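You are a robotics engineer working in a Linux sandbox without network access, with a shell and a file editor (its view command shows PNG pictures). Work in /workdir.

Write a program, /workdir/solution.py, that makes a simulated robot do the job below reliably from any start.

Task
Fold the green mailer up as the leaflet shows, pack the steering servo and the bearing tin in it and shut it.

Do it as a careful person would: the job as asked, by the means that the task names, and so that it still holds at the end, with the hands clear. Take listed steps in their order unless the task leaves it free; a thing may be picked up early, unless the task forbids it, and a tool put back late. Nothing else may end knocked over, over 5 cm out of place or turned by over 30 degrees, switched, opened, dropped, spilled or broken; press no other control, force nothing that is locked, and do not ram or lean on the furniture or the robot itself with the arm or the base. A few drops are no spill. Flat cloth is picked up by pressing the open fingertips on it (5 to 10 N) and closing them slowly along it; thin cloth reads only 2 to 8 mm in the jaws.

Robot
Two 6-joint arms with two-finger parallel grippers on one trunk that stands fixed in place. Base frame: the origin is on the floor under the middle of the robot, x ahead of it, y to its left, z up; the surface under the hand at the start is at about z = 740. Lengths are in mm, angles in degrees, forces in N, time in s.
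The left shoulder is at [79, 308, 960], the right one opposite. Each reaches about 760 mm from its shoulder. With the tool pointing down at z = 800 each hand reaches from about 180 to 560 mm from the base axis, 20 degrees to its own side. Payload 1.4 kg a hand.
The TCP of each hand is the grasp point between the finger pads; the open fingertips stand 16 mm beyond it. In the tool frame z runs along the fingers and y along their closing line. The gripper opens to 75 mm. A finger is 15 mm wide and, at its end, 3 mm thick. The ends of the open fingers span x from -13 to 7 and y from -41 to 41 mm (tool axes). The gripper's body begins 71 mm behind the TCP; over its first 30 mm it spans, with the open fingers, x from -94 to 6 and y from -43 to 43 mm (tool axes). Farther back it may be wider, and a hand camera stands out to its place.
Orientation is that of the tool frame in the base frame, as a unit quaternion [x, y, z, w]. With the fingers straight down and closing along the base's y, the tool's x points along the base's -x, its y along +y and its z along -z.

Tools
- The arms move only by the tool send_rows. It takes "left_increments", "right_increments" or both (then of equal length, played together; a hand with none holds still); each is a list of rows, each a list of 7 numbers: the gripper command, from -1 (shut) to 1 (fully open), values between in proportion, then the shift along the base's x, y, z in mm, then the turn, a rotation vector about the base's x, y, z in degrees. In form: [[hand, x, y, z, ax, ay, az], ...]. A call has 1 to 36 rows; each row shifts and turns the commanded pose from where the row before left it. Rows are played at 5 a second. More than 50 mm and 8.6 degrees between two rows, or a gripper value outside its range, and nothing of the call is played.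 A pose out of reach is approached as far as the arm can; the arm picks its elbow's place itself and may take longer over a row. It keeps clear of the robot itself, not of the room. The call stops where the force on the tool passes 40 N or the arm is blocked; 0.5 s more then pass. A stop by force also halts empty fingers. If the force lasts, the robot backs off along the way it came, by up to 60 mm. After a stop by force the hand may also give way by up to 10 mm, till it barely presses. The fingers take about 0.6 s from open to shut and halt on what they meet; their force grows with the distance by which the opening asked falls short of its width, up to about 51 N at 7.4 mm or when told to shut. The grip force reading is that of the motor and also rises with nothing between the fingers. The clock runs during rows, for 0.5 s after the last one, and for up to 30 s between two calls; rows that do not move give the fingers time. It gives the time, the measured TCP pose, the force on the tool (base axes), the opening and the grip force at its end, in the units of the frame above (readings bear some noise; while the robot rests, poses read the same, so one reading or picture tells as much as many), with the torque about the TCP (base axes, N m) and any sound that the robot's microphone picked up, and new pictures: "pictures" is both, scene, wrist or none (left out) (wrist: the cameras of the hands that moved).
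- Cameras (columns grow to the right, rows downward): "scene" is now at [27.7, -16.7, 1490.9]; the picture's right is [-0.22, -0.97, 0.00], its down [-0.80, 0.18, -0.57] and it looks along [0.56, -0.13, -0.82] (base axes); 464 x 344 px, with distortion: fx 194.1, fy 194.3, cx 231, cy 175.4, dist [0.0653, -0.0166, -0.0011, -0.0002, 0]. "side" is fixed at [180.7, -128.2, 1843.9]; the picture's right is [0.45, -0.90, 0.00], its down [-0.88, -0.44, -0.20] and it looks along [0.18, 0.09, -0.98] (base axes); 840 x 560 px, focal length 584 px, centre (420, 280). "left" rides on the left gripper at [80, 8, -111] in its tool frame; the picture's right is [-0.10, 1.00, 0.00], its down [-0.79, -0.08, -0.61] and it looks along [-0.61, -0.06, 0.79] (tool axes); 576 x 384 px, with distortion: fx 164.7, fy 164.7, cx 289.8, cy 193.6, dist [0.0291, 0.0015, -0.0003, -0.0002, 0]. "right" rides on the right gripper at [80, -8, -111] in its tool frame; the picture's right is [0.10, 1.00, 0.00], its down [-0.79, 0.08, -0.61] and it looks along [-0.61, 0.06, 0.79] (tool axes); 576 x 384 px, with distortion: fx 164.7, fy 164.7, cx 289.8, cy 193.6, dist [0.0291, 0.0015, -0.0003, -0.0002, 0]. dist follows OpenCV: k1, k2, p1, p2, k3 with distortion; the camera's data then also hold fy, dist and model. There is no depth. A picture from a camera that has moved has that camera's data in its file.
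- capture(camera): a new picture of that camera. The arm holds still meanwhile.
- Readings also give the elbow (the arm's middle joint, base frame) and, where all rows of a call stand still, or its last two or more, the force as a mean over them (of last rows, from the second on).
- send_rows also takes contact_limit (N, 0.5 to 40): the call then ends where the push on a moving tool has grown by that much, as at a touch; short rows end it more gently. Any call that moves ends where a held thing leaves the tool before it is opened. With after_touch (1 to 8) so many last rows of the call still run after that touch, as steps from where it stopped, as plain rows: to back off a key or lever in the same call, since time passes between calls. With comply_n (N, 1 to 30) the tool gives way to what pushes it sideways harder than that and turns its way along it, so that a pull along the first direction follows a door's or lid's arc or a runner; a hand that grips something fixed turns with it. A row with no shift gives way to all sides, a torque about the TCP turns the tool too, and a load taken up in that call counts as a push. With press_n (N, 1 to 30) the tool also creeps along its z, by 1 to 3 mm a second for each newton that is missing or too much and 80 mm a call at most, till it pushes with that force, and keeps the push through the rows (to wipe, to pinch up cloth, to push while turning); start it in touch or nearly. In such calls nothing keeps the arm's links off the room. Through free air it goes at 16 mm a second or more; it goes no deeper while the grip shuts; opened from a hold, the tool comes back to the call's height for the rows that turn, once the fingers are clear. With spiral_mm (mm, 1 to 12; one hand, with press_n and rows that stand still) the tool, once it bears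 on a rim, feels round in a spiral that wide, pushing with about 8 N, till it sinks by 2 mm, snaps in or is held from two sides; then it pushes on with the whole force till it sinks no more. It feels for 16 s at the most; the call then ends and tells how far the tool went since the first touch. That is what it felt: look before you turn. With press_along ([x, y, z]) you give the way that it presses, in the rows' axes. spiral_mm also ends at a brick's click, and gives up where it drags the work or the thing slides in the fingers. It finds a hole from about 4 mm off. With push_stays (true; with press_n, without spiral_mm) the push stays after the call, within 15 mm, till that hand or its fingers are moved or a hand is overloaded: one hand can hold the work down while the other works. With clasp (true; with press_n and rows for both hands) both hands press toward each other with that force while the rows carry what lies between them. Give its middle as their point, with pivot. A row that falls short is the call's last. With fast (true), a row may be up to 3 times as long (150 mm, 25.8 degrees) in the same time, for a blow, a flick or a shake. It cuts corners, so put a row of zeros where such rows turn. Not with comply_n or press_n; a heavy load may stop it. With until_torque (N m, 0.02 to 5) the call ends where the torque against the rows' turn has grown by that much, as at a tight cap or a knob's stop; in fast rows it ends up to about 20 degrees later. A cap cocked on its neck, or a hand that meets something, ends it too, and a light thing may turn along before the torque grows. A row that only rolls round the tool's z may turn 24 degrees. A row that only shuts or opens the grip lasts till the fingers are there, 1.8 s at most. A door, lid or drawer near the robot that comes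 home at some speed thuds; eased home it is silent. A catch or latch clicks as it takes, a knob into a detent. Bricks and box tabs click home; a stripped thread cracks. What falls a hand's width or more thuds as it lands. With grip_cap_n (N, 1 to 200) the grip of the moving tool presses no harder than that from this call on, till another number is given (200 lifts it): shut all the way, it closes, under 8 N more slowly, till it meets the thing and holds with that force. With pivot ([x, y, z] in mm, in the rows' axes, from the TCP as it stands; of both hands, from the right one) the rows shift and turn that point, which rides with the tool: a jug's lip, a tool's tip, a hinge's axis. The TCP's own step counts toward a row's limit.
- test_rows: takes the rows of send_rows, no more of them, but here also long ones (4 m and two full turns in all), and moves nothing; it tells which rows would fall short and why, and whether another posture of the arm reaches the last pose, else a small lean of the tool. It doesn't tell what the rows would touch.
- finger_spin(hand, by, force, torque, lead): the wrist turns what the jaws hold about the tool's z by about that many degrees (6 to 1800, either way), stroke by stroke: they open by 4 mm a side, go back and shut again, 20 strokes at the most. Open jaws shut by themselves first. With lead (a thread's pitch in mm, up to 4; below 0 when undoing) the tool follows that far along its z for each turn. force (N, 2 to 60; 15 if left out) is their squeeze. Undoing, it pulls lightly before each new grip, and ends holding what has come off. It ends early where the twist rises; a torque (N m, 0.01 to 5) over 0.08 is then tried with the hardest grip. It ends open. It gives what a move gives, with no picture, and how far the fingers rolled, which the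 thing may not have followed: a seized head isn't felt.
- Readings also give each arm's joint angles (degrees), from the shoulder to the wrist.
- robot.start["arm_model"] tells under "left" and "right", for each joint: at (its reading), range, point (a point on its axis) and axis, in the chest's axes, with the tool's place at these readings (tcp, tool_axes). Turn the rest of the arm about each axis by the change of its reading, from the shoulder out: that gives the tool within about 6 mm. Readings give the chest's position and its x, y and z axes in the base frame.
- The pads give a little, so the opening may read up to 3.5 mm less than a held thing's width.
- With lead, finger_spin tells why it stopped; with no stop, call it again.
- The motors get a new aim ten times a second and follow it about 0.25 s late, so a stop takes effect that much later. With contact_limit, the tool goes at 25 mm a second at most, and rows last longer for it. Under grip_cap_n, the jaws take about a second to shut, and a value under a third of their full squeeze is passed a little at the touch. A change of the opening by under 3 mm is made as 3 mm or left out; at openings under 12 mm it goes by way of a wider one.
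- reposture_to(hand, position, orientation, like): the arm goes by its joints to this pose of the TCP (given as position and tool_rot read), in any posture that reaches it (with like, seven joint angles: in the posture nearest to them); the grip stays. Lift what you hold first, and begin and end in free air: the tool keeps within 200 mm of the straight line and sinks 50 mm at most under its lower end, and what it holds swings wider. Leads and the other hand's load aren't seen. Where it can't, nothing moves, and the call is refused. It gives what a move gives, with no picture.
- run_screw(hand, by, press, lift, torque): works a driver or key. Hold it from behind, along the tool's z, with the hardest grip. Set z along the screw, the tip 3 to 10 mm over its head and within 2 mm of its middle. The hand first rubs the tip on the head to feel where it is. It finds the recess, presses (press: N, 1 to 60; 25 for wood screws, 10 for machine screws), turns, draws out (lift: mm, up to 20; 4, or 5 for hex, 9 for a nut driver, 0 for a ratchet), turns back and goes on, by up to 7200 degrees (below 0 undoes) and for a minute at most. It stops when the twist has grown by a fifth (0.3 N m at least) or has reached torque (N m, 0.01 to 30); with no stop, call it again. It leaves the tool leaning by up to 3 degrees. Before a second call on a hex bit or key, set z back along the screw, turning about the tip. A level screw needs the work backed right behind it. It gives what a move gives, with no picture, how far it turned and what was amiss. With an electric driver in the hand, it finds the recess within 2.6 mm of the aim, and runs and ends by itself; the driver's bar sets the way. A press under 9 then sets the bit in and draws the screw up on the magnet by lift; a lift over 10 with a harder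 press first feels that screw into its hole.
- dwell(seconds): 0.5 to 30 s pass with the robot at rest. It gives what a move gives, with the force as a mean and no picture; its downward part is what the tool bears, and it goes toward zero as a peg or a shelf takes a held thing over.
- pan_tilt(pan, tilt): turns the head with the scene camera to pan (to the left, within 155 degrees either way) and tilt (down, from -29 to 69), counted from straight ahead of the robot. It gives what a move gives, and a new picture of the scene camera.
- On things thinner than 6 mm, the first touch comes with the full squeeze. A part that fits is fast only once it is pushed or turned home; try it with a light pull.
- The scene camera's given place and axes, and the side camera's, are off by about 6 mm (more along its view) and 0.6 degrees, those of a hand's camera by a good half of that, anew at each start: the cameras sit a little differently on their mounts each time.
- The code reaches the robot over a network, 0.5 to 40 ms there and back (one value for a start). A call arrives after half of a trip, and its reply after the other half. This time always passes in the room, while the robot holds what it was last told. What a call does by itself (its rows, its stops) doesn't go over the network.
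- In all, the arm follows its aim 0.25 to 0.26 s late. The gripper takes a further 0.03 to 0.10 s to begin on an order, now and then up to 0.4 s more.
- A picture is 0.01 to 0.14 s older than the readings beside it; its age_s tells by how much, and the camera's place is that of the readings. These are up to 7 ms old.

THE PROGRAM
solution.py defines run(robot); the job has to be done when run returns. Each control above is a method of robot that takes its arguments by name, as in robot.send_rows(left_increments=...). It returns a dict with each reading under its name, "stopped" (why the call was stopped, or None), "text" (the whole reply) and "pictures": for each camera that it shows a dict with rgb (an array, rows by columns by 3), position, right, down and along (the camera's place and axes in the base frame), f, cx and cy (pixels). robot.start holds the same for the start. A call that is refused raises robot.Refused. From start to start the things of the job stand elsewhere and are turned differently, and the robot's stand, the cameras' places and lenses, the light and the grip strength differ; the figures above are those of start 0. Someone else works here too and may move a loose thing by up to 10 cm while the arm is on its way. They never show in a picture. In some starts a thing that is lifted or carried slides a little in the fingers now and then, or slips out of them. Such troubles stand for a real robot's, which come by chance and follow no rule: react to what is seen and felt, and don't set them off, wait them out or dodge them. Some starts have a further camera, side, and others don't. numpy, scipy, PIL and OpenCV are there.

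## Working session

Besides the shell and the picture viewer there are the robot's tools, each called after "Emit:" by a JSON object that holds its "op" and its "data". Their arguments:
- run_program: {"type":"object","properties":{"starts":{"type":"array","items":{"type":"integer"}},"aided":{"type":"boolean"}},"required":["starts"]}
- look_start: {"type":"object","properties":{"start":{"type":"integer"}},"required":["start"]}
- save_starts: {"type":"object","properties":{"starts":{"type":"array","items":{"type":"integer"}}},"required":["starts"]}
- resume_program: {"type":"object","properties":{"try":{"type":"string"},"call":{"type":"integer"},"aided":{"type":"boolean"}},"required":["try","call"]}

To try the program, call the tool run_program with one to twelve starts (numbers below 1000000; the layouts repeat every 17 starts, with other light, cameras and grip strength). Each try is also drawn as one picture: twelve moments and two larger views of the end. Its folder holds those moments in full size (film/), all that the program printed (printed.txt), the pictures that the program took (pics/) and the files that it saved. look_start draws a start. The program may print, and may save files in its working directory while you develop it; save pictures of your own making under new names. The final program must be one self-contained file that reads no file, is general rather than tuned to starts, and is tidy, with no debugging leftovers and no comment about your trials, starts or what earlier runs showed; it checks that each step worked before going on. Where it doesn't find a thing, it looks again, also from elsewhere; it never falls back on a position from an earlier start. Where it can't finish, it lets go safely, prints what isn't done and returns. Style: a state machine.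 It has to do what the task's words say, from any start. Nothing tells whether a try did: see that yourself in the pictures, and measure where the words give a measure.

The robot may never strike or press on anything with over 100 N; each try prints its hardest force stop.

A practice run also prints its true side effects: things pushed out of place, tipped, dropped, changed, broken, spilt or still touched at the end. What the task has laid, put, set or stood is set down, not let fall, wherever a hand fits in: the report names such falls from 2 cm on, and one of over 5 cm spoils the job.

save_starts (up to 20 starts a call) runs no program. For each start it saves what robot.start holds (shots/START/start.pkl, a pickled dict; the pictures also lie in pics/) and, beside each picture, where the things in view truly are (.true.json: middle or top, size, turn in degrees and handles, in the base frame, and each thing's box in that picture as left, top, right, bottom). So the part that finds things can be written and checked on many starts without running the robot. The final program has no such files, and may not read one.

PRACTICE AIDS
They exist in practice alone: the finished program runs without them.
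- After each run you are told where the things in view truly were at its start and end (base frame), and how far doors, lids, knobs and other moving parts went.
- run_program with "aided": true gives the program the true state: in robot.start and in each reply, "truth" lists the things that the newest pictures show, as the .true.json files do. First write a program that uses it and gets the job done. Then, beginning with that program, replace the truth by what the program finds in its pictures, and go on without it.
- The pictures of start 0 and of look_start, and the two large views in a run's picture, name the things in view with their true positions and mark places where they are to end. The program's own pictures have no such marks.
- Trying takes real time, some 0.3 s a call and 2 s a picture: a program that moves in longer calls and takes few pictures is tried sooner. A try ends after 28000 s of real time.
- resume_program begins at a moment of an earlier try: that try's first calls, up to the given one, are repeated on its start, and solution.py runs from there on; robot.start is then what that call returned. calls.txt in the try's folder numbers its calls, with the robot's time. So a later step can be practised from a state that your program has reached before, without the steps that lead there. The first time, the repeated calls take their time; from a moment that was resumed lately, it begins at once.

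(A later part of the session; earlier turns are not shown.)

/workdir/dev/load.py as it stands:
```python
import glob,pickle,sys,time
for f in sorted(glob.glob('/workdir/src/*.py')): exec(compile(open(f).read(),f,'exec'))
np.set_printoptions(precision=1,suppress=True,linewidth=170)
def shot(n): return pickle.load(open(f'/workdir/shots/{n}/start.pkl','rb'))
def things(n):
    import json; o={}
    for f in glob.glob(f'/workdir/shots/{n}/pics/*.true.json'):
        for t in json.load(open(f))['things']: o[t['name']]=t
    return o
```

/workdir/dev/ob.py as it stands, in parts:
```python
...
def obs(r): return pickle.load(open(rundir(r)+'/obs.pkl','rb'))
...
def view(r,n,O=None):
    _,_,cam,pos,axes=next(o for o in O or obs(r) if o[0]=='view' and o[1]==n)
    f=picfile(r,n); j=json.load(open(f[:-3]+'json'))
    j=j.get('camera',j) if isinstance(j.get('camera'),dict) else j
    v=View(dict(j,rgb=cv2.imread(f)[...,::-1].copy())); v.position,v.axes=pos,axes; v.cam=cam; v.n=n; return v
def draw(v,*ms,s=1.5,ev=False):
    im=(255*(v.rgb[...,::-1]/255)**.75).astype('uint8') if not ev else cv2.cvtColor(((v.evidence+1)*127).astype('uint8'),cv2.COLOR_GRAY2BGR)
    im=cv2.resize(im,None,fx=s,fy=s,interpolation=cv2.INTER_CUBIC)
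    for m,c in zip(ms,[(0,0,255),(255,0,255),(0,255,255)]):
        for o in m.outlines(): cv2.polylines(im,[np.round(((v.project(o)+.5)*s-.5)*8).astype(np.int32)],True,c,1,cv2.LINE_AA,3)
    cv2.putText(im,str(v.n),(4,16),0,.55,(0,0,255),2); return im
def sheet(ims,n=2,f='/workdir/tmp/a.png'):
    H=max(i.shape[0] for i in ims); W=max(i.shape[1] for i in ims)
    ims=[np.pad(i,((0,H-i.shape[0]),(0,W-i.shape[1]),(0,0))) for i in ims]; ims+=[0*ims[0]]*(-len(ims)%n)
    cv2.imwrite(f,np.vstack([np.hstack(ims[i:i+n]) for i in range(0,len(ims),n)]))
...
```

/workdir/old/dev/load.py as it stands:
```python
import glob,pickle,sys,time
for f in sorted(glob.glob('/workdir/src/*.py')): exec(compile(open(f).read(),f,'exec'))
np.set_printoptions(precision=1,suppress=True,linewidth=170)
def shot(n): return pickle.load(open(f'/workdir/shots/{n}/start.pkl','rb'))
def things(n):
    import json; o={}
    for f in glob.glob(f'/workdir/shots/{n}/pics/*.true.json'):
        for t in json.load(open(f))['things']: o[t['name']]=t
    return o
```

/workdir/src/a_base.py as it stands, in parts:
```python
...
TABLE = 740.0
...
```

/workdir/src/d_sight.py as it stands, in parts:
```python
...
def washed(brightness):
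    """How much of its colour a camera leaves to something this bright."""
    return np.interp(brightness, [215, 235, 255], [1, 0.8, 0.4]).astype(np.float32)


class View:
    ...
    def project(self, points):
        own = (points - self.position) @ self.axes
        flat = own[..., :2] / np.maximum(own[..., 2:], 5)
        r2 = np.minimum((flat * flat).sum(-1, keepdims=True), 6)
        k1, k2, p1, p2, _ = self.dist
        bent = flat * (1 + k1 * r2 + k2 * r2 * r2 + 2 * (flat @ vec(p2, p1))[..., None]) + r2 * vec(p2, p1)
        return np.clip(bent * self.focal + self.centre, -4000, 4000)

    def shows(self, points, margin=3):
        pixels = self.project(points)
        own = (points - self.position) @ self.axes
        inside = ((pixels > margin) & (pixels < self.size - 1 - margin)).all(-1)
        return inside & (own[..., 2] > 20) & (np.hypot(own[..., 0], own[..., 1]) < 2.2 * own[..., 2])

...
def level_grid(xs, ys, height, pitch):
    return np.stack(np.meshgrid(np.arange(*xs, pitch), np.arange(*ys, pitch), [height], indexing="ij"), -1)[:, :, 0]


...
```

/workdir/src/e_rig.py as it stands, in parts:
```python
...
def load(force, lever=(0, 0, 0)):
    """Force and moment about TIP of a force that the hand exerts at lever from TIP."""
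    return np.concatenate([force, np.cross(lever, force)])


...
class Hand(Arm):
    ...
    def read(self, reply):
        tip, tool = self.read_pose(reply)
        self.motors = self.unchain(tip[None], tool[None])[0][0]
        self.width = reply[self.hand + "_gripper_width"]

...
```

Emit:
{"op": "run_program", "data": {"starts": [5011,5012,5008], "aided": true}}

```text
start 5011: the program ran to its end; ended at 456 s after 276 calls; force stops 0; side effects: none; picture: runs/114_start5011/film.png
truly, at the start (base frame, mm): green mailer middle [279.0, 63.0, 741.0], turned -78.0 degrees; steering servo middle [380.0, 336.0, 750.0], turned -76.0 degrees; green mailer inside top [283.0, 64.0, 743.0], turned -78.0 degrees; bearing tin middle [379.0, -311.0, 748.0], turned -120.0 degrees; green mailer right outer wall middle [304.0, -54.0, 741.0], turned to -0.0 degrees (shut 90.0, open 0.0); green mailer right wall top middle [310.0, -87.0, 741.0], turned to 0.0 degrees (shut 90.0, open 0.0); green mailer right front ear middle [221.0, -62.0, 741.0], turned to -0.0 degrees (shut 90.0, open 0.0); green mailer right inner wall middle [317.0, -118.0, 741.0], turned to 0.0 degrees (shut 90.0, open 0.0); green mailer right back ear middle [382.0, -28.0, 741.0], turned to 0.0 degrees (shut 90.0, open 0.0); green mailer front wall middle [197.0, 46.0, 741.0], turned to 0.0 degrees (shut 90.0, open 0.0); green mailer back wall middle [361.0, 81.0, 741.0], turned to -0.0 degrees (shut 90.0, open 0.0); green mailer right lid wing middle [462.0, -1.0, 741.0], turned to 0.0 degrees (shut 90.0, open 0.0); green mailer lid middle [441.0, 97.0, 741.0], turned to -0.0 degrees (shut 90.0, open 0.0); green mailer left front ear middle [176.0, 155.0, 741.0], turned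 to -0.0 degrees (shut 90.0, open 0.0); green mailer left outer wall middle [254.0, 181.0, 741.0], turned to -0.0 degrees (shut 90.0, open 0.0); green mailer left back ear middle [336.0, 189.0, 741.0], turned to 0.0 degrees (shut 90.0, open 0.0)
truly, at the end (base frame, mm): green mailer middle [195.0, 33.0, 742.0], turned -81.0 degrees; steering servo middle [398.0, 436.0, 750.0], turned 2.0 degrees; green mailer inside top [198.0, 33.0, 743.0], turned -81.0 degrees; bearing tin middle [402.0, -432.0, 748.0], turned -121.0 degrees; green mailer left inner wall middle [165.0, 216.0, 742.0], turned to -0.0 degrees (shut 90.0, open 0.0); green mailer left wall top middle [170.0, 184.0, 742.0], turned to -0.0 degrees (shut 90.0, open 0.0); green mailer left back ear middle [258.0, 156.0, 742.0], turned to 0.1 degrees (shut 90.0, open 0.0); green mailer right inner wall middle [224.0, -150.0, 742.0], turned to -0.0 degrees (shut 90.0, open 0.0); green mailer left outer wall middle [175.0, 152.0, 742.0], turned to 0.2 degrees (shut 90.0, open 0.0); green mailer left lid wing middle [342.0, 159.0, 742.0], turned to 0.4 degrees (shut 90.0, open 0.0); green mailer right wall top middle [219.0, -119.0, 742.0], turned to -0.0 degrees (shut 90.0, open 0.0); green mailer left front ear middle [96.0, 129.0, 742.0], turned to 0.2 degrees (shut 90.0, open 0.0); green mailer right outer wall middle [214.0, -86.0, 742.0], turned to 0.2 degrees (shut 90.0, open 0.0); orange phase lead middle [603.0, -409.0, 750.0]; green mailer right front ear middle [131.0, -90.0, 742.0], turned to 0.0 degrees (shut 90.0, open 0.0); blue phase lead middle [604.0, 467.0, 750.0]
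truly, parts that move: green mailer right outer wall turns from 90 (shut) to 0 (open) degrees: -0 at the start, -0 to 0.3 on the way, 0.2 at the end; green mailer right wall top turns from 90 (shut) to 0 (open) degrees: 0 at the start, 0 to 0 on the way, -0 at the end; green mailer right front ear turns from 90 (shut) to 0 (open) degrees: -0 at the start, -0 to -0 on the way, 0 at the end; green mailer right inner wall turns from 90 (shut) to 0 (open) degrees: 0 at the start, 0 to 0 on the way, -0 at the end; green mailer right back ear turns from 90 (shut) to 0 (open) degrees: 0 at the start, 0 to 0.1 on the way, 0.1 at the end; green mailer front wall turns from 90 (shut) to 0 (open) degrees: 0 at the start, -0.1 to 0.1 on the way, -0.1 at the end; green mailer back wall turns from 90 (shut) to 0 (open) degrees: -0 at the start, -0 to 0.1 on the way, 0 at the end; green mailer right lid wing turns from 90 (shut) to 0 (open) degrees: 0 at the start, 0 to 0.1 on the way, 0.1 at the end
276 END ('give_up', 'slide')

start 5012: the program ran to its end; ended at 1189 s after 542 calls; force stops 0; side effects: none; picture: runs/114_start5012/film.png
truly, at the start (base frame, mm): green mailer middle [299.0, -5.0, 741.0], turned -118.0 degrees; steering servo middle [337.0, 377.0, 750.0], turned -106.0 degrees; green mailer inside top [302.0, -7.0, 743.0], turned -118.0 degrees; bearing tin middle [358.0, -277.0, 748.0], turned -97.0 degrees; green mailer left front ear middle [278.0, 131.0, 741.0], turned to -0.0 degrees (shut 90.0, open 0.0); green mailer left wall top middle [370.0, 130.0, 741.0], turned to 0.0 degrees (shut 90.0, open 0.0); green mailer left outer wall middle [355.0, 101.0, 741.0], turned to -0.0 degrees (shut 90.0, open 0.0); green mailer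 left inner wall middle [385.0, 159.0, 741.0], turned to 0.0 degrees (shut 90.0, open 0.0); green mailer front wall middle [225.0, 33.0, 741.0], turned to 0.0 degrees (shut 90.0, open 0.0); green mailer left back ear middle [423.0, 55.0, 741.0], turned to 0.0 degrees (shut 90.0, open 0.0); green mailer back wall middle [373.0, -44.0, 741.0], turned to -0.0 degrees (shut 90.0, open 0.0); green mailer left lid wing middle [493.0, 7.0, 741.0], turned to 0.0 degrees (shut 90.0, open 0.0); green mailer right front ear middle [174.0, -66.0, 741.0], turned to -0.0 degrees (shut 90.0, open 0.0); green mailer right outer wall middle [243.0, -112.0, 741.0], turned to -0.0 degrees (shut 90.0, open 0.0); green mailer lid middle [445.0, -82.0, 741.0], turned to -0.0 degrees (shut 90.0, open 0.0); green mailer right inner wall middle [213.0, -170.0, 741.0], turned to 0.0 degrees (shut 90.0, open 0.0)
truly, at the end (base frame, mm): green mailer middle [401.0, 24.0, 741.0], turned -104.0 degrees; steering servo middle [413.0, 49.0, 753.0], turned 168.0 degrees; green mailer inside top [405.0, 24.0, 743.0], turned -104.0 degrees; bearing tin middle [400.0, -4.0, 751.0], turned -156.0 degrees; green mailer left front ear middle [392.0, 117.0, 770.0], turned to 89.5 degrees (shut 90.0, open 0.0); green mailer left wall top middle [421.0, 110.0, 801.0], turned to 84.7 degrees (shut 90.0, open 0.0); green mailer left outer wall middle [422.0, 113.0, 771.0], turned to 89.5 degrees (shut 90.0, open 0.0); blue phase lead middle [604.0, 467.0, 750.0]; green mailer left inner wall middle [420.0, 106.0, 772.0], turned to 94.6 degrees (shut 90.0, open 0.0); orange phase lead middle [603.0, -409.0, 750.0]; green mailer left lid wing middle [420.0, 99.0, 777.0], turned to 96.1 degrees (shut 90.0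, open 0.0); yellow phase lead middle [603.0, 557.0, 750.0]; green mailer left back ear middle [450.0, 103.0, 769.0], turned to 89.5 degrees (shut 90.0, open 0.0); green mailer right wall top middle [380.0, -61.0, 801.0], turned to 81.1 degrees (shut 90.0, open 0.0); second lead board middle [628.0, -409.0, 743.0], turned -90.0 degrees
truly, parts that move: green mailer left front ear turns from 90 (shut) to 0 (open) degrees: -0 at the start, -20.3 to 145.3 on the way, 89.5 at the end; green mailer left wall top turns from 90 (shut) to 0 (open) degrees: 0 at the start, 0 to 98.9 on the way, 84.7 at the end; green mailer left outer wall turns from 90 (shut) to 0 (open) degrees: -0 at the start, -0 to 90.4 on the way, 89.5 at the end; green mailer left inner wall turns from 90 (shut) to 0 (open) degrees: 0 at the start, 0 to 108.4 on the way, 94.6 at the end; green mailer front wall turns from 90 (shut) to 0 (open) degrees: 0 at the start, 0 to 143.7 on the way, 89.2 at the end; green mailer left back ear turns from 90 (shut) to 0 (open) degrees: 0 at the start, -1.1 to 142.3 on the way, 89.5 at the end; green mailer back wall turns from 90 (shut) to 0 (open) degrees: -0 at the start, -0 to 91.3 on the way, 91.2 at the end; green mailer left lid wing turns from 90 (shut) to 0 (open) degrees: 0 at the start, 0 to 160.7 on the way, 96.1 at the end
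542 END done

start 5008: the program ran to its end; ended at 1553 s after 712 calls; force stops 0; side effects: none; picture: runs/114_start5008/film.png
truly, at the start (base frame, mm): green mailer middle [473.0, -131.0, 741.0], turned -64.0 degrees; steering servo middle [536.0, 174.0, 750.0], turned -95.0 degrees; green mailer inside top [477.0, -129.0, 743.0], turned -64.0 degrees; bearing tin middle [562.0, -459.0, 748.0], turned -107.0 degrees; green mailer right front ear middle [449.0, -267.0, 741.0], turned to -0.0 degrees (shut 90.0, open 0.0); green mailer left inner wall middle [391.0, 36.0, 741.0], turned to 0.0 degrees (shut 90.0, open 0.0); green mailer right inner wall middle [555.0, -297.0, 741.0], turned to 0.0 degrees (shut 90.0, open 0.0)
truly, at the end (base frame, mm): green mailer middle [397.0, -7.0, 741.0], turned -93.0 degrees; steering servo middle [424.0, 25.0, 753.0], turned 7.0 degrees; green mailer inside top [401.0, -7.0, 743.0], turned -93.0 degrees; bearing tin middle [423.0, -52.0, 751.0], turned -123.0 degrees; green mailer right wall top middle [393.0, -94.0, 801.0], turned to 81.5 degrees (shut 90.0, open 0.0); green mailer right lid wing middle [418.0, -86.0, 849.0], turned to 93.3 degrees (shut 90.0, open 0.0); green mailer right front ear middle [363.0, -93.0, 770.0], turned to 89.5 degrees (shut 90.0, open 0.0); green mailer left wall top middle [402.0, 81.0, 800.0], turned to 93.5 degrees (shut 90.0, open 0.0); green mailer left front ear middle [372.0, 82.0, 770.0], turned to 89.5 degrees (shut 90.0, open 0.0); green mailer right outer wall middle [393.0, -98.0, 771.0], turned to 89.6 degrees (shut 90.0, open 0.0); green mailer left lid wing middle [426.0, 70.0, 849.0], turned to 93.3 degrees (shut 90.0, open 0.0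); green mailer right inner wall middle [393.0, -90.0, 773.0], turned to 97.8 degrees (shut 90.0, open 0.0); green mailer left outer wall middle [402.0, 84.0, 771.0], turned to 89.5 degrees (shut 90.0, open 0.0); green mailer left inner wall middle [402.0, 77.0, 771.0], turned to 85.8 degrees (shut 90.0, open 0.0); green mailer right back ear middle [423.0, -96.0, 770.0], turned to 89.5 degrees (shut 90.0, open 0.0)
truly, parts that move: green mailer right front ear turns from 90 (shut) to 0 (open) degrees: -0 at the start, -11 to 141 on the way, 89.5 at the end; green mailer left inner wall turns from 90 (shut) to 0 (open) degrees: 0 at the start, -1.6 to 110.2 on the way, 85.8 at the end; green mailer right inner wall turns from 90 (shut) to 0 (open) degrees: 0 at the start, 0 to 111.7 on the way, 97.8 at the end; green mailer front wall turns from 90 (shut) to 0 (open) degrees: 0 at the start, 0 to 140.1 on the way, 89.8 at the end; green mailer right wall top turns from 90 (shut) to 0 (open) degrees: 0 at the start, 0 to 91.6 on the way, 81.5 at the end; green mailer right outer wall turns from 90 (shut) to 0 (open) degrees: -0 at the start, -0 to 90.4 on the way, 89.6 at the end; green mailer left front ear turns from 90 (shut) to 0 (open) degrees: -0 at the start, -11 to 143.1 on the way, 89.5 at the end; green mailer left wall top turns from 90 (shut) to 0 (open) degrees: 0 at the start, -3.2 to 99.2 on the way, 93.5 at the end
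712 END ('give_up', 'shut')
```

```bash
cd /workdir && sed -n '/make_side/,$p' runs/114_start5008/log.txt | cut -c1-220; echo; head -40 runs/114_start5011/log.txt | cut -c1-200
```

```text
297 make_side right
     (397,-1) -89 e(1,1) -0.3  front=85(-0) oR=21(+0)
    333 heard click, click
     (395,-3) -89 e(-1,-1) -0.2  back=88(+1) oR=90(+0) tR=82(-1) iR=97(+2) feR=90(+0) beR=90(+0)
340 make_side left
     (391,-1) -90 e(-2,0) -0.1  oL=21(-0)
    368 heard click, click
     (392,-2) -90 e(-0,-0) -0.7  front=89(+0) oL=90(+0) tL=84(-3) iL=96(+3) feL=90(+0) beL=90(+0)
375 fold_wing right
     (393,-2) -90 e(-1,1) -0.8  wR=94(-0)
393 fold_wing left
     (393,-2) -90 e(-1,-1) -0.7  wL=94(+2)
410 pack steering servo
    spot 415 steer 10 0.67 (411,435) e(-6,-3) -5
     (393,-2) -90 e(-1,-0) -0.7 
    spot 432 steer 75 0.76 (402,27) e(4,-4) 0
434 pack bearing tin
    spot 442 beari 10 0.80 (571,-455) e(7,0)
    spot 446 beari 10 0.85 (568,-456) e(4,-1)
     (393,-2) -90 e(-1,-1) -0.8 
    spot 460 beari 75 0.74 (394,-31) e(0,-1)
462 crack_tuck
     (392,-3) -90 e(-0,-0) -0.5  tuck=37(+2)
478 shut
  !! 499 shut: the lid doesn't come down freely
499 recover
     (351,67) -92 e(-2,-0) -0.7  back=91(-2) lid=7(+3) tuck=82(-1) tL=95(-14) iL=85(+14) wL=76(+1)
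508 shift 
     (397,1) -90 e(-1,-0) -0.0  tuck=72(-1) tL=95(-14) iL=85(+14)
524 fold_wing left
    535 fold_wing>go_ in row 11 (left hand): the held thing left the tool; the commanded pose 
     (399,-2) -92 e(-1,0) 0.0  tL=94(-13) iL=86(+13) wL=93(-2)
544 shut
  !! 561 shut: the tuck flap isn't pinched by its face
561 recover
     (373,4) -99 e(-1,-0) 0.0  lid=5(+2) tuck=100(-19) tL=94(-12) iL=86(+13) wL=86(+1)
570 shift 
     (395,-1) -90 e(-1,-0) -0.8  tuck=78(-1) tL=94(-12) iL=86(+13)
584 shut
  !! 602 shut: the lid doesn't come down freely
602 recover
     (343,47) -98 e(-2,-0) -0.6  lid=8(+3) tuck=85(-1) tL=95(-14) iL=85(+14) wL=75(+1)
611 shift 
     (397,-1) -91 e(0,-1) -1.0  tuck=66(-2) tL=94(-13) iL=86(+14)
625 fold_wing left
     (400,-4) -93 e(-1,-0) -1.0  tL=94(-13) iL=86(+13) wL=93(+1)
644 shut
    663 shut>pinch_tuck>go_ in row 6 (left hand): the held thing left the tool; the commanded pose i
     (347,82) -104 e(-0,-0) 0.1  tuck=85(-2) tL=95(-14) iL=85(+14) wL=76(+1)
680 shift 
     (395,-0) -91 e(-1,0) -0.1  tuck=71(+0) tL=94(-13) iL=86(+13)
692 fold_wing left
     (398,-3) -93 e(-1,0) -0.3  tL=94(-12) iL=86(+13) wL=93(+0)
710 shut
  !! 712 Gave up at the step shut. Not done: shutting the lid.
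712 END ('give_up', 'shut')

0 learn
    spot 42 steer 600 0.06 None 
    spot 42 beari 600 0.36 None 
    table 255.0 385.0
    gauge [5.2 0.1 0.1] -0.4
     (284,63) -78 e(0,0) 0.0 
     (285,63) -78 e(0,-0) -0.0 
46 seek steering servo
    spot 48 steer 600 0.05 None 
    spot 50 steer 250 0.58 (383,335) e(-2,-1) 8
     (285,63) -78 e(0,-0) -0.0 
54 clear steering servo
    spot 62 steer 10 0.85 (383,337) e(-2,1) 0
     (285,63) -78 e(1,0) 0.0 
72 seek bearing tin
    spot 74 beari 600 0.38 None 
    spot 76 beari 250 0.13 None 
    spot 78 beari 250 0.24 None 
    spot 80 beari 250 0.14 None 
    spot 83 beari 250 0.86 (383,-313) e(-1,-2)
     (285,63) -78 e(0,-0) -0.0 
87 clear bearing tin
    spot 94 beari 10 0.88 (383,-313) e(-1,-2)
     (285,63) -78 e(1,-0) -0.0 
104 slide
  !! 112 slide: row 1 (row 1: the arm would meet the robot's body; short by 19.0 mm and 1.0 degrees)
112 recover
     (237,44) -79 e(1,-2) -0.2 
121 slide
  !! 128 slide: row 1 (row 1: the arm would meet the robot's body; short by 16.0 mm and 1.0 degrees)
128 recover
     (200,33) -80 e(1,-1) 0.2 
137 slide
  !! 145 slide: row 1 (row 1: the arm would meet the robot's body; short by 20.0 mm and 1.0 degrees)
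145 recover
     (200,32) -80 e(1,-1) 0.1 
154 slide
  !! 162 slide: row 1 (row 1: the arm would meet the robot's body; short by 20.0 mm and 1.0 degrees)
162 recover
     (200,33) -80 e(1,-1) 0.0 
```

```bash
cd /workdir && sed -n '/make_side/,$p' runs/114_start5012/log.txt | cut -c1-220; ls runs/114_start5008/ runs/114_start5011 | tr '\n' ' '
```

```text
335 make_side right
     (405,7) -88 e(1,1) -0.2  front=84(+3) tuck=1(-5) oR=21(+0)
    366 heard click, click
     (403,5) -88 e(0,-1) -0.4  front=88(+2) back=88(+1) oR=90(+0) tR=82(-0) iR=98(+1) feR=90(+0) beR=90(+0)
373 make_side left
     (400,4) -89 e(-1,-1) 0.2  oL=21(-0)
    400 heard click, click
     (400,4) -90 e(0,-1) -0.4  oL=90(+0) tL=85(-4) iL=95(+4) feL=90(+0) beL=90(+0)
407 fold_wing right
     (400,4) -90 e(-0,-1) -0.4  wR=95(-1)
426 fold_wing left
     (401,5) -90 e(-0,-0) -0.4  wL=96(+1)
444 pack steering servo
    spot 448 steer 10 0.78 (402,434) e(-4,2) 0
     (401,4) -90 e(0,-0) -0.5 
    spot 463 steer 75 0.74 (410,35) e(3,5) -5
465 pack bearing tin
    spot 472 beari 10 0.92 (403,-434) e(-2,-1)
     (401,4) -90 e(-0,-0) -0.4 
    spot 487 beari 75 0.86 (410,-23) e(2,-1)
489 crack_tuck
     (401,4) -90 e(-0,-1) -0.6  tuck=39(+2)
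506 shut
     (399,27) -104 e(1,0) -0.1  back=91(-2) lid=91(+1) tuck=88(+1)
  !! 542 The mailer is folded, packed and shut.
542 END done
runs/114_start5008/: calls.txt ck_0042_inspect.pkl ck_0046_clear.pkl ck_0056_inspect.pkl ck_0060_slide.pkl ck_0067_inspect.pkl ck_0071_spin.pkl ck_0088_inspect.pkl ck_0092_spin.pkl ck_0111_inspect.pkl ck_0115_slide.pkl ck_0125_inspect.pkl ck_0129_crack_front.pkl ck_0138_inspect.pkl ck_0142_fold_front.pkl ck_0156_inspect.pkl ck_0160_crack_back.pkl ck_0176_raise_back.pkl ck_0193_inspect.pkl ck_0197_shift.pkl ck_0210_inspect.pkl ck_0214_fold_back.pkl ck_0227_inspect.pkl ck_0231_shift.pkl ck_0239_inspect.pkl ck_0243_fold_ears.pkl ck_0264_inspect.pkl ck_0268_fold_ears.pkl ck_0293_inspect.pkl ck_0297_make_side.pkl ck_0336_inspect.pkl ck_0340_make_side.pkl ck_0371_inspect.pkl ck_0375_fold_wing.pkl ck_0389_inspect.pkl ck_0393_fold_wing.pkl ck_0406_inspect.pkl ck_0410_pack.pkl ck_0430_inspect.pkl ck_0434_pack.pkl ck_0458_inspect.pkl ck_0462_crack_tuck.pkl ck_0474_inspect.pkl ck_0478_shut.pkl ck_0499_recover.pkl ck_0504_inspect.pkl ck_0508_shift.pkl ck_0520_inspect.pkl ck_0524_fold_wing.pkl ck_0540_inspect.pkl ck_0544_shut.pkl ck_0561_recover.pkl ck_0566_inspect.pkl ck_0570_shift.pkl ck_0580_inspect.pkl ck_0584_shut.pkl ck_0602_recover.pkl ck_0607_inspect.pkl ck_0611_shift.pkl ck_0621_inspect.pkl ck_0625_fold_wing.pkl ck_0640_inspect.pkl ck_0644_shut.pkl ck_0676_inspect.pkl ck_0680_shift.pkl ck_0688_inspect.pkl ck_0692_fold_wing.pkl ck_0706_inspect.pkl ck_0710_shut.pkl film film.png log.pkl log.txt obs.pkl pics printed.txt solution.py  runs/114_start5011: calls.txt ck_0042_inspect.pkl ck_0046_seek.pkl ck_0050_inspect.pkl ck_0054_clear.pkl ck_0068_inspect.pkl ck_0072_seek.pkl ck_0083_inspect.pkl ck_0087_clear.pkl ck_0100_inspect.pkl ck_0104_slide.pkl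 ck_0112_recover.pkl ck_0117_inspect.pkl ck_0121_slide.pkl ck_0128_recover.pkl ck_0133_inspect.pkl ck_0137_slide.pkl ck_0145_recover.pkl ck_0150_inspect.pkl ck_0154_slide.pkl ck_0162_recover.pkl ck_0167_inspect.pkl ck_0171_slide.pkl ck_0179_recover.pkl ck_0184_inspect.pkl ck_0188_slide.pkl ck_0197_recover.pkl ck_0202_inspect.pkl ck_0206_slide.pkl ck_0214_recover.pkl ck_0219_inspect.pkl ck_0223_slide.pkl ck_0231_recover.pkl ck_0236_inspect.pkl ck_0240_slide.pkl ck_0248_recover.pkl ck_0253_inspect.pkl ck_0257_slide.pkl ck_0265_recover.pkl ck_0270_inspect.pkl ck_0274_slide.pkl film film.png log.pkl log.txt obs.pkl pics printed.txt solution.py 
```

```bash
cd /workdir && cat src/d_sight.py; ls runs/114_start5011/pics | head -60 | tr '\n' ' '
```

```text
# ------------------------------------------------------------------ seeing

def washed(brightness):
    """How much of its colour a camera leaves to something this bright."""
    return np.interp(brightness, [215, 235, 255], [1, 0.8, 0.4]).astype(np.float32)


class View:
    """A picture with its camera. Its evidence is positive where it shows green card, negative where bare table."""

    def __init__(self, picture):
        self.position = np.array(picture["position"], float)
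        self.axes = Rotation.from_matrix(np.transpose([picture[k] for k in ("right", "down", "along")])).as_matrix()
        self.focal = vec(picture["f"], picture.get("fy", picture["f"]))
        self.centre = vec(picture["cx"], picture["cy"])
        self.dist = np.array(picture.get("dist", np.zeros(5)), float)
        self.rgb = picture["rgb"].astype(np.float32)
        self.size = vec(*self.rgb.shape[1::-1])
        red, green, blue = cv2.split(cv2.GaussianBlur(self.rgb, (0, 0), 0.8))
        total = red + green + blue + 25
        self.red = self.rgb[..., 0].copy()
        self.green, self.warm = (green - np.maximum(red, blue)) / total, (red - blue) / total
        tint = self.warm / washed(green)
        woody = (self.green < 0.01) & (tint > 0.06) & (total > 200)
        spots = level_grid((320, 580), (-500, 500), TABLE, 10)
        columns, rows = self.project(spots[self.shows(spots)]).astype(int).T
        wood = np.transpose([tint[rows, columns], green[rows, columns]])[woody[rows, columns]]
        wood_tint, wood_light = np.median(wood, 0) if len(wood) else (0.13, 170)
        self.pallor = wood_tint * washed(cv2.blur(green, (25, 25))) - self.warm
        self.light = green / wood_light  # this and pallor are against the table's wood
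        self.card = self.green > 0.025
        self.wood = (abs(self.green + 0.055) < 0.065) & (tint > wood_tint - 0.045) & (self.light > 0.35)
        self.evidence = np.select([self.card, self.wood, self.light > 0.45], [1, -1, -0.5], 0).astype(np.float32)

    def ignore(self, decoys):
        """Takes green at these pixels for no sign of the mailer."""
        self.evidence[decoys & self.card] = 0

    def project(self, points):
        own = (points - self.position) @ self.axes
        flat = own[..., :2] / np.maximum(own[..., 2:], 5)
        r2 = np.minimum((flat * flat).sum(-1, keepdims=True), 6)
        k1, k2, p1, p2, _ = self.dist
        bent = flat * (1 + k1 * r2 + k2 * r2 * r2 + 2 * (flat @ vec(p2, p1))[..., None]) + r2 * vec(p2, p1)
        return np.clip(bent * self.focal + self.centre, -4000, 4000)

    def shows(self, points, margin=3):
        pixels = self.project(points)
        own = (points - self.position) @ self.axes
        inside = ((pixels > margin) & (pixels < self.size - 1 - margin)).all(-1)
        return inside & (own[..., 2] > 20) & (np.hypot(own[..., 0], own[..., 1]) < 2.2 * own[..., 2])

    def gradient(self, points, normals):
        """Pixels that each point's image moves along its normal for a millimetre along x, y and z."""
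        here = self.project(points)
        return np.stack([((self.project(points + 0.1 * e) - here) * normals).sum(1) * 10 for e in np.eye(3)], 1)


def sample(image, pixels):
    return cv2.remap(image, pixels.astype(np.float32), None, cv2.INTER_LINEAR, borderValue=0)


def cover(mailer, view):
    """The pixels that the mailer covers, at twice the picture's size."""
    mask = np.zeros((int(view.size[1] * 2), int(view.size[0] * 2)), np.uint8)
    for name, (rot, shift) in mailer.placements().items():
        faces = [view.project((OUTLINES[name] + z * EZ) @ rot.T + shift) for z in (0, CARD)]
        a, b = [np.round((face * 2 + 0.5) * 8).astype(np.int32) for face in faces]
        for polygon in [a, b, *np.stack([a, np.roll(a, 1, 0), np.roll(b, 1, 0), b], 1)]:
            cv2.fillPoly(mask, [polygon], 255, shift=3)
    return mask


def decoys_in(view, mailer):
    """Where the view shows green that isn't the mailer, such as the leaflet's drawings."""
    own = cv2.dilate(cover(mailer, view), np.ones((11, 11)))[::2, ::2] > 0
    return cv2.dilate((view.card & ~own).astype(np.uint8), np.ones((3, 3))) > 0


def silhouette(mailer, view):
    """Points on the mailer's outline in the picture: panel, place, pixel and outward normal."""
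    mask, found = cover(mailer, view), []
    for index, (name, (rot, shift)) in enumerate(mailer.placements().items()):
        points, tangents = EDGES[name]
        low, tangents = points @ rot.T + shift, tangents @ rot.T
        high = low + CARD * rot[:, 2]
        at_low, at_high = view.project(low), view.project(high)
        normals = (view.project(low + 0.5 * tangents) - at_low)[:, ::-1] * [1, -1]
        normals /= norm(normals, axis=1, keepdims=True) + 1e-9
        outward = view.project(low + 0.5 * np.cross(tangents, rot[:, 2])) - at_low
        normals *= np.sign((outward * normals).sum(1, keepdims=True))
        upper = ((at_high - at_low) * normals).sum(1, keepdims=True) > 0
        places, pixels = np.where(upper, high, low), np.where(upper, at_high, at_low)
        beyond = pixels[:, None] + normals[:, None] * vec(1.2, 2.5, 4)[:, None]
        keep = view.shows(places) & (sample(mask, beyond * 2 + 0.5) < 60).all(1)
        found.append((np.full(keep.sum(), index), places[keep], pixels[keep], normals[keep]))
    return [np.concatenate(part) for part in zip(*found)]


def find_outline(view, pixels, normals, reach):
    """How far along each normal green card gives way to something lighter, and whether it does."""
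    steps = np.arange(-reach - 3, reach + 3.01, 0.5)
    line = pixels[:, None] + normals[:, None] * steps[:, None]
    evidence, red = sample(view.evidence, line), sample(view.red, line)
    card, table = evidence > 0.5, evidence < -0.4
    c = np.arange(6, len(steps) - 6)
    rise = red[:, c + 1] - red[:, c - 1]
    edge = (card[:, c - 6] | card[:, c - 4]) & table[:, c + 4] & table[:, c + 6]
    edge &= (rise >= np.roll(rise, 1, 1)) & (rise >= np.roll(rise, -1, 1))
    edge &= (rise > 0.2 * (red[:, c + 5] - red[:, c - 5])) & (red[:, c + 5] > 1.25 * red[:, c - 5])
    nearest = c[np.where(edge, abs(steps[c]), 1e3).argmin(1)]
    window = red[np.arange(len(pixels))[:, None], nearest[:, None] + np.arange(-5, 6)]
    dark, light = window[:, :2].mean(1, keepdims=True), window[:, -2:].mean(1, keepdims=True)
    share = np.clip((window[:, 2:-2] - dark) / np.maximum(light - dark, 1), 0, 1)
    return steps[nearest] + 1.75 - 0.5 * share.sum(1), edge.any(1)


def robust_step(jacobian, misses, scale, spread, drift):
    """A Gauss-Newton step that discounts outliers. The unknowns are already drift from their expected values."""
    prior, step = np.diag(1 / spread**2), np.zeros(len(spread))
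    for widen in (3, 1, 1, 1, 1):
        weights = 0.25 / (scale**2 + ((misses - jacobian @ step) / widen) ** 2)
        information = jacobian.T @ (jacobian * weights[:, None]) + prior
        step = np.linalg.solve(information, jacobian.T @ (weights * misses) - prior @ drift)
    return step, information


def camera_jacobian(view, places, gradient):
    """How the outline's points move in the picture with the camera's shift and turn, and with the edges' blur."""
    swing = np.radians(np.cross(places - view.position, gradient))
    return np.hstack([-gradient, -swing, np.ones((len(places), 1))])


def place_camera(mailer, view, reaches, shift, tilt):
    """Moves the view's camera, by about shift and tilt, till the mailer's outline fits.

    Gives the covariance of its pose, or None if the outline doesn't fit."""
    position, axes, drift, spread = view.position, view.axes, np.zeros(7), np.repeat([shift, tilt, 0.3], [3, 3, 1])
    for reach in reaches:
        _, places, pixels, normals = silhouette(mailer, view)
        if len(places) < 60:
            return None
        misses, seen = find_outline(view, pixels, normals, reach)
        places, misses = places[seen], misses[seen] - drift[6]
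        jacobian = camera_jacobian(view, places, view.gradient(places, normals[seen]))
        step, information = robust_step(jacobian, misses, max(0.5, reach / 6), spread, drift)
        drift += step
        view.position, view.axes = position + drift[:3], from_rotvec(drift[3:6]) @ axes
    if (abs(misses - jacobian @ step) < 0.7).sum() < max(100, 0.7 * len(misses)):
        return None
    return np.linalg.inv(information)[:6, :6]


def levers(mailer, panels, places, creases):
    """How each place moves with the mailer's x, y and yaw and with each of these creases."""
    moves = [np.broadcast_to(axis, places.shape) for axis in (EX, EY)]
    moves.append(np.radians(np.cross(EZ, places - mailer.origin)))
    for name in creases:
        point, axis = mailer.crease(name)
        carried = np.array([name in lineage(other) for other in NAMES], float)[panels]
        if mailer.tipped and name == "back":
            carried -= 1
        moves.append(np.radians(np.cross(axis, places - point)) * carried[:, None])
    return np.stack(moves, 2)


def track(mailer, views, creases=(), reaches=(20, 14, 10, 6, 4, 3, 3)):
    """Fits the mailer's place and the angles of these creases to the views."""
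    own = 3 + len(creases)
    spread = vec(15, 15, 6, *[15] * len(creases), *[0.7, 0.7, 0.7, 0.15, 0.15, 0.15, 0.3] * len(views))
    drift, fitted = np.zeros(len(spread)), mailer
    for reach in reaches:
        blocks, all_misses = [], []
        for i, view in enumerate(views):
            panels, places, pixels, normals = silhouette(fitted, view)
            if not len(places):
                continue
            misses, seen = find_outline(view, pixels, normals, reach)
            panels, places, gradient = panels[seen], places[seen], view.gradient(places[seen], normals[seen])
            block, camera = np.zeros((len(places), len(spread))), slice(own + 7 * i, own + 7 * i + 7)
            block[:, :own] = (gradient[:, None] @ levers(fitted, panels, places, creases))[:, 0]
            block[:, camera] = camera_jacobian(view, places, gradient)
            blocks.append(block)
            all_misses.append(misses[seen] - block[:, camera] @ drift[camera])
        if not blocks:
            break
        step, _ = robust_step(np.vstack(blocks), np.concatenate(all_misses), max(0.5, reach / 6), spread, drift)
        drift += step
        fitted = mailer.moved(*drift[:3])
        for name, change in zip(creases, drift[3:]):
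            fitted.angles[name] = np.clip(fitted.angles[name] + change, -8, 100)
    return fitted


def agreement(mailer, views):
    """Square millimetres of card that the views show where this mailer would be, less what they show else."""
    outlines, total = mailer.outlines(), 0
    points, cuts = np.vstack(outlines), np.cumsum([len(outline) for outline in outlines])[:-1]
    for view in views:
        mask = np.zeros(view.evidence.shape, np.uint8)
        for polygon in np.split(np.round(view.project(points) * 8).astype(np.int32), cuts):
            cv2.fillPoly(mask, [polygon], 1, shift=3)
        pixel = 1.2 * (view.position[2] - TABLE) / view.focal[0]
        total += cv2.mean(view.evidence, mask)[0] * cv2.countNonZero(mask) * pixel**2
    return total


def search_place(mailer, views):
    """Shifts and turns the mailer, by ever smaller steps, while it agrees better with the views."""
    score = agreement(mailer, views)
    for step in (32, 16, 8, 4, 2):
        for _ in range(12):
            options = [mailer.moved(*(sign * step * e)) for e in np.diag([1, 1, 0.4]) for sign in (1, -1)]
            scores = [agreement(option, views) for option in options]
            if max(scores) <= score:
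                break
            mailer, score = options[np.argmax(scores)], max(scores)
    return mailer


def search_creases(mailer, views, creases):
    """Tries these creases at every angle. Each keeps its angle unless another agrees clearly better."""
    expected = mailer.angles
    for name in creases * 2:
        options = [mailer] + [mailer.copy(**{name: angle}) for angle in range(0, 91, 6)]
        doubt = 70 if mailer.is_raised(name) else 200
        mailer = max(options, key=lambda m: agreement(m, views) - doubt * abs(m.angles[name] - expected[name]) ** 0.5)
    return mailer


def recognise(guesses, views, doubtful, fixed):
    """The mailer as the views show it, from the best of these guesses. Doubtful creases may be at any angle."""
    found = [search_place(search_creases(search_place(guess, views), views, doubtful), views) for guess in guesses]
    best = found[np.argmax([agreement(mailer, views) - 900 * rank for rank, mailer in enumerate(found)])]
    free = [name for name in CREASES if best.is_raised(name) and name not in fixed and "top" not in name]
    return track(best, views, free, (8, 6, 4, 3, 3))


def share_seen(mailer, views):
    """Of what the views show where the mailer is meant to be, how much is card rather than table."""
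    masks = [cv2.erode(cover(mailer, view), np.ones((5, 5)))[::2, ::2] > 0 for view in views]
    card = sum(view.card[mask].sum() for view, mask in zip(views, masks))
    return card / (card + sum(view.wood[mask].sum() for view, mask in zip(views, masks)) + 50)


def top_view(view, image, grid):
    """The image laid out on a level grid of places."""
    return sample(image.astype(np.float32), np.where(view.shows(grid, 0)[..., None], view.project(grid), -9))


def level_grid(xs, ys, height, pitch):
    return np.stack(np.meshgrid(np.arange(*xs, pitch), np.arange(*ys, pitch), [height], indexing="ij"), -1)[:, :, 0]


def stencil(outlines, pitch, half):
    """A square grid, half cells from its middle to each side, that is 1 within the outlines."""
    shape = np.zeros((2 * half + 1,) * 2, np.uint8)
    for outline in outlines:
        cv2.fillPoly(shape, [np.round((outline[:, 1::-1] / pitch + half) * 8).astype(np.int32)], 1, shift=3)
    return shape


def find_blank(view):
    """The flat blank's rough place, and how well it matches, up to 1."""
    pitch, half = 5, 62
    grid = level_grid(*FIELD, TABLE + CARD, pitch)
    plan = np.pad(top_view(view, 1.0 * view.card - view.wood, grid), half)
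    best = (-np.inf,)
    for yaw in range(-180, 180, 3):
        shape = stencil(Mailer([0, 0, 0], yaw).outlines(), pitch, half)
        pattern = (2.0 * shape - cv2.dilate(shape, np.ones((7, 7)))).astype(np.float32)
        _, score, _, (column, row) = cv2.minMaxLoc(cv2.matchTemplate(plan, pattern, cv2.TM_CCORR))
        best = max(best, (score / abs(pattern).sum(), yaw, row, column))
    score, yaw, row, column = best
    return Mailer(grid[row, column] - CARD * EZ, yaw), score


class Table:
    """Where the table's top is free: from near to far in its middle, and by how much around each place."""

    def __init__(self, view, mailer, things):
        pitch = 5
        self.grid = level_grid(*FIELD, TABLE, pitch)
        blank = cv2.dilate(cover(mailer, view), np.ones((13, 13)))[::2, ::2] > 0
        free = top_view(view, view.wood | blank, self.grid) > 0.5
        for place in [thing.place for thing in things if thing.place is not None]:
            free |= norm(self.grid - place, axis=2) < 55
        free = cv2.medianBlur(free.astype(np.uint8), 5)
        self.room = cv2.distanceTransform(free, cv2.DIST_L2, 3) * pitch
        xs, taken = self.grid[:, 0, 0], free[:, abs(self.grid[0, :, 1]) < 180].mean(1) < 0.9
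        middle = mailer.origin[0] + 70
        self.near, self.far = xs[taken & (xs < middle)].max(initial=0), xs[taken & (xs > middle)].min(initial=xs[-1])


class Thing:
    """A thing to be packed. Its solid is given by points around its middle, lying with its length along x."""

    def __init__(self, name, solid, narrowest, round_):
        self.name, self.solid, self.narrowest, self.round = name, np.array(solid, float), narrowest, round_
        self.place, self.yaw, self.match = None, 0.0, 0.0

    def marks(self, view):
        """Two maps of the picture: where it looks like the thing, and where it shows the thing's own sign."""
        if self.round:
            nearby, share = [cv2.blur(np.float32(image), (101, 101)) for image in (view.pallor * view.wood, view.wood)]
            pale = np.clip((view.pallor - nearby / (share + 0.05) - 0.02) / 0.03, 0, 1) * ~view.card
            return pale * (view.light > 0.3), pale * (view.light > 0.5)
        dark = np.clip((0.7 - view.light) / 0.25, 0, 1) * ~view.card
        return dark, (view.green < -0.13) & (view.warm > 0.15)

    def spot(self, view, around, span, pitch, enough=0.42):
        """Looks for the thing within span of a place, and tells whether it is there. If not, its place is unknown."""
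        half, middle = int(56 / pitch), vec(*around[:2], TABLE + self.solid[:, 2].mean())
        across = vec(-1, 1) * (span + half * pitch)
        grid = level_grid(middle[0] + across, middle[1] + across, middle[2], pitch)
        like, sign, ground = [top_view(view, image, grid) for image in (*self.marks(view), view.wood | view.card)]
        best = (-np.inf,)
        for yaw in [0] if self.round else range(0, 180, 4):
            rays = self.solid @ turn(EZ, yaw).T + vec(*middle[:2], TABLE) - view.position
            shadow = (view.position + rays * (middle - view.position)[2] / rays[:, 2:] - middle)[:, :2]
            inside = stencil([cv2.convexHull(shadow.astype(np.float32))[:, 0]], pitch, half)
            away = cv2.distanceTransform(1 - inside, cv2.DIST_L2, 3) * pitch
            rim, ring = (away > 0) & (away < 10), (away > 14) & (away < 26)
            means = [cv2.matchTemplate(image, (zone / zone.sum()).astype(np.float32), cv2.TM_CCORR)
                     for image, zone in ((like, inside), (like, rim), (sign, inside), (ground, ring))]
            match = (means[0] - means[1]) * np.minimum(means[2] / 0.08, 1) * np.minimum(means[3] + 0.1, 1) ** 3
            _, score, _, (column, row) = cv2.minMaxLoc(match)
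            best = max(best, (score, yaw, row, column))
        self.match, self.yaw, row, column = best
        self.place = vec(*grid[row + half, column + half, :2], TABLE) if self.match > enough else None
        return self.place is not None


def things_to_pack():
    servo = [(x, y, z) for x in (-21, 21) for y in (-14, 14) for z in (0, 20)]
    tin = [(23 * np.cos(a), 23 * np.sin(a), 16) for a in np.radians(range(0, 360, 15))]
    return [Thing("steering servo", servo, 14, False), Thing("bearing tin", tin, 35, True)]


000_left.json 000_left.png 000_right.json 000_right.png 000_scene.json 000_scene.png 000_side.json 000_side.png 002_scene.json 002_scene.png 003_scene.json 003_scene.png 005_left.json 005_left.png 008_left.json 008_left.png 010_left.json 010_left.png 013_left.json 013_left.png 015_left.json 015_left.png 018_left.json 018_left.png 020_left.json 020_left.png 023_left.json 023_left.png 025_left.json 025_left.png 029_right.json 029_right.png 032_right.json 032_right.png 034_right.json 034_right.png 037_right.json 037_right.png 039_right.json 039_right.png 042_right.json 042_right.png 044_right.json 044_right.png 047_right.json 047_right.png 049_right.json 049_right.png 052_scene.json 052_scene.png 055_scene.json 055_scene.png 056_left.json 056_left.png 057_right.json 057_right.png 059_scene.json 059_scene.png 061_left.json 061_left.png 
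```

```bash
cd /workdir && cat > tmp/t21.py <<'E'
exec(open('/workdir/dev/load.py').read())
import json
def pic(f):
    d=json.load(open(f[:-4]+'.json')); d['rgb']=cv2.imread(f)[...,::-1]; return d
f='/workdir/runs/114_start5011/pics/052_scene.png'
print(json.load(open(f[:-4]+'.json')))
E
python3 tmp/t21.py; cat dev/ob.py | head -40; cat tmp/obsv.py | head -30
```

```text
{'position': [21.1, -0.1, 1482.1], 'right': [-0.0017, -1.0, 0.0], 'down': [-0.8826, 0.0015, -0.4702], 'along': [0.4702, -0.0008, -0.8826], 'f': 200.2, 'cx': 231.0, 'cy': 175.4, 'fy': 200.3, 'dist': [0.0653, -0.0166, -0.0011, -0.0002, 0], 'model': 'radial', 'age_s': 0.041}
exec(open('/workdir/dev/load.py').read())
import json
def rundir(r):
    a=str(r).split('.'); return glob.glob('/workdir/runs/%s_%s'%(a[0].zfill(3),'start'+a[1] if a[1:] else '*'))[0]
def obs(r): return pickle.load(open(rundir(r)+'/obs.pkl','rb'))
def base(r):
    L=pickle.load(open(rundir(r)+'/log.pkl','rb')); return L[0]['n']
_P={}
def picfile(r,n):
    if r not in _P:
        L=pickle.load(open(rundir(r)+'/log.pkl','rb')); ns=[l['n'] for l in L if l['name'] in('capture','pan_tilt')]
        fs=sorted(glob.glob(rundir(r)+'/pics/*.png'),key=lambda f:int(f.split('/')[-1].split('_')[0])); _P[r]=dict(zip(ns[::-1],fs[::-1]))
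    return _P[r][n]
def view(r,n,O=None):
    _,_,cam,pos,axes=next(o for o in O or obs(r) if o[0]=='view' and o[1]==n)
    f=picfile(r,n); j=json.load(open(f[:-3]+'json'))
    j=j.get('camera',j) if isinstance(j.get('camera'),dict) else j
    v=View(dict(j,rgb=cv2.imread(f)[...,::-1].copy())); v.position,v.axes=pos,axes; v.cam=cam; v.n=n; return v
def draw(v,*ms,s=1.5,ev=False):
    im=(255*(v.rgb[...,::-1]/255)**.75).astype('uint8') if not ev else cv2.cvtColor(((v.evidence+1)*127).astype('uint8'),cv2.COLOR_GRAY2BGR)
    im=cv2.resize(im,None,fx=s,fy=s,interpolation=cv2.INTER_CUBIC)
    for m,c in zip(ms,[(0,0,255),(255,0,255),(0,255,255)]):
        for o in m.outlines(): cv2.polylines(im,[np.round(((v.project(o)+.5)*s-.5)*8).astype(np.int32)],True,c,1,cv2.LINE_AA,3)
    cv2.putText(im,str(v.n),(4,16),0,.55,(0,0,255),2); return im
def sheet(ims,n=2,f='/workdir/tmp/a.png'):
    H=max(i.shape[0] for i in ims); W=max(i.shape[1] for i in ims)
    ims=[np.pad(i,((0,H-i.shape[0]),(0,W-i.shape[1]),(0,0))) for i in ims]; ims+=[0*ims[0]]*(-len(ims)%n)
    cv2.imwrite(f,np.vstack([np.hstack(ims[i:i+n]) for i in range(0,len(ims),n)]))
def truth_of(T,gauge):
    exec(open('/workdir/dev/harness.py').read().split('class _U')[0],globals()); t=Tap.__new__(Tap); t.__dict__['truth']=T; m=t.true_mailer()
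    return Mailer(gauge[0]+gauge[2]+turn(EZ,gauge[1])@(m.origin-gauge[2]),m.yaw+gauge[1],m.angles)
def ck(r,n=None):
    import types,zlib,io
    mod=types.ModuleType('sol'); sys.modules['sol']=mod
    for c in (Job,Rig,Hand,Mailer,Way,Thing,Table): setattr(mod,c.__name__,c)
    f=sorted(glob.glob(rundir(r)+('/ck_*' if n is None else '/ck_%04d_*'%n)))[0]
    return pickle.loads(zlib.decompress(pickle.load(open(f,'rb'))))[3]
"""views and guesses of a dev run's observe steps"""
import sys,glob,pickle,json,cv2,numpy as np
G={'__name__':'sol'}; exec(compile(''.join(open(f).read() for f in sorted(glob.glob('/workdir/src/*.py'))),'solution.py','exec'),G)
globals().update({k:v for k,v in G.items() if k!='__name__'})
np.set_printoptions(precision=0,suppress=True,linewidth=200)
def observations(d):
    L=pickle.load(open(d+'/log.pkl','rb'))[1:]; O=pickle.load(open(d+'/obs.pkl','rb'))
    fs=sorted(glob.glob(d+'/pics/*.png'),key=lambda f:int(f.split('/')[-1].split('_')[0])); fs=[f for f in fs if '/000_' not in f]
    pic=dict(zip([l['n'] for l in L if l['name'] in('capture','pan_tilt')],fs)); V={o[1]:o for o in O if o[0]=='view'}
    def view(n):
        p=pic[n]; v=View(dict(json.load(open(p[:-3]+'json')),rgb=cv2.imread(p)[...,::-1].copy())); v.position,v.axes=V[n][3:5]; return v
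    for o in O:
        if o[0]=='observe': yield o[1],(lambda o=o:[view(n) for n in range(o[1]-o[2]+1,o[1]+1)]),[Mailer(*g) for g in o[3]],o[4],o[6]
def overlay(ms,views,out,zoom=2):
    ims=[]
    for v in views:
        im=cv2.resize(v.rgb.astype(np.uint8)[...,::-1],None,fx=zoom,fy=zoom,interpolation=cv2.INTER_CUBIC)
        for m,c in zip(ms,[(0,0,255),(255,255,0)]):
            for o in m.outlines(): cv2.polylines(im,[np.round((v.project(o)+.5)*zoom).astype(np.int32)],True,c,1)
        c=(v.project(ms[0].origin+40*EZ)*zoom).astype(int); x0=int(np.clip(c[0]-300,0,im.shape[1]-600)); y0=int(np.clip(c[1]-250,0,im.shape[0]-500)); ims.append(im[y0:y0+500,x0:x0+600])
    cv2.imwrite(out,np.hstack(ims))
```

```bash
cd /workdir && cat > tmp/t21.py <<'E'
exec(open('/workdir/dev/ob.py').read())
v=view('114.5011',45-2) if False else None
O=obs('114.5011'); print([(o[1],o[2]) for o in O if o[0]=='view'][14:24])
v=view('114.5011',42)
spots = level_grid((320, 580), (-500, 500), TABLE, 10); c,r=v.project(spots[v.shows(spots)]).astype(int).T
red, green, blue = cv2.split(cv2.GaussianBlur(v.rgb, (0, 0), 0.8)); tint=v.warm/washed(green)
ok=~v.card[r,c]
for nm,a in dict(green=v.green,warm=v.warm,tint=tint,R=red,G=green,B=blue,light=v.light).items(): print(nm,np.percentile(a[r,c][ok],[5,25,50,75,95]).round(3).tolist())
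a=cv2.resize(v.rgb[...,::-1].astype('u1'),None,fx=1.5,fy=1.5); b=draw(v,ev=True)
sheet([a,b])
E
python3 tmp/t21.py
```

```text
[(32, 'right'), (34, 'right'), (36, 'right'), (38, 'right'), (40, 'right'), (42, 'scene'), (44, 'scene'), (45, 'left'), (46, 'right'), (48, 'scene')]
green [-0.151, -0.145, -0.139, -0.133, -0.027]
warm [0.139, 0.235, 0.247, 0.26, 0.274]
tint [0.139, 0.235, 0.247, 0.26, 0.274]
R [110.394, 186.735, 205.891, 219.324, 234.808]
G [96.068, 127.888, 141.23, 150.988, 163.305]
B [61.715, 80.491, 90.542, 99.223, 111.324]
light [0.675, 0.898, 0.992, 1.06, 1.147]
```

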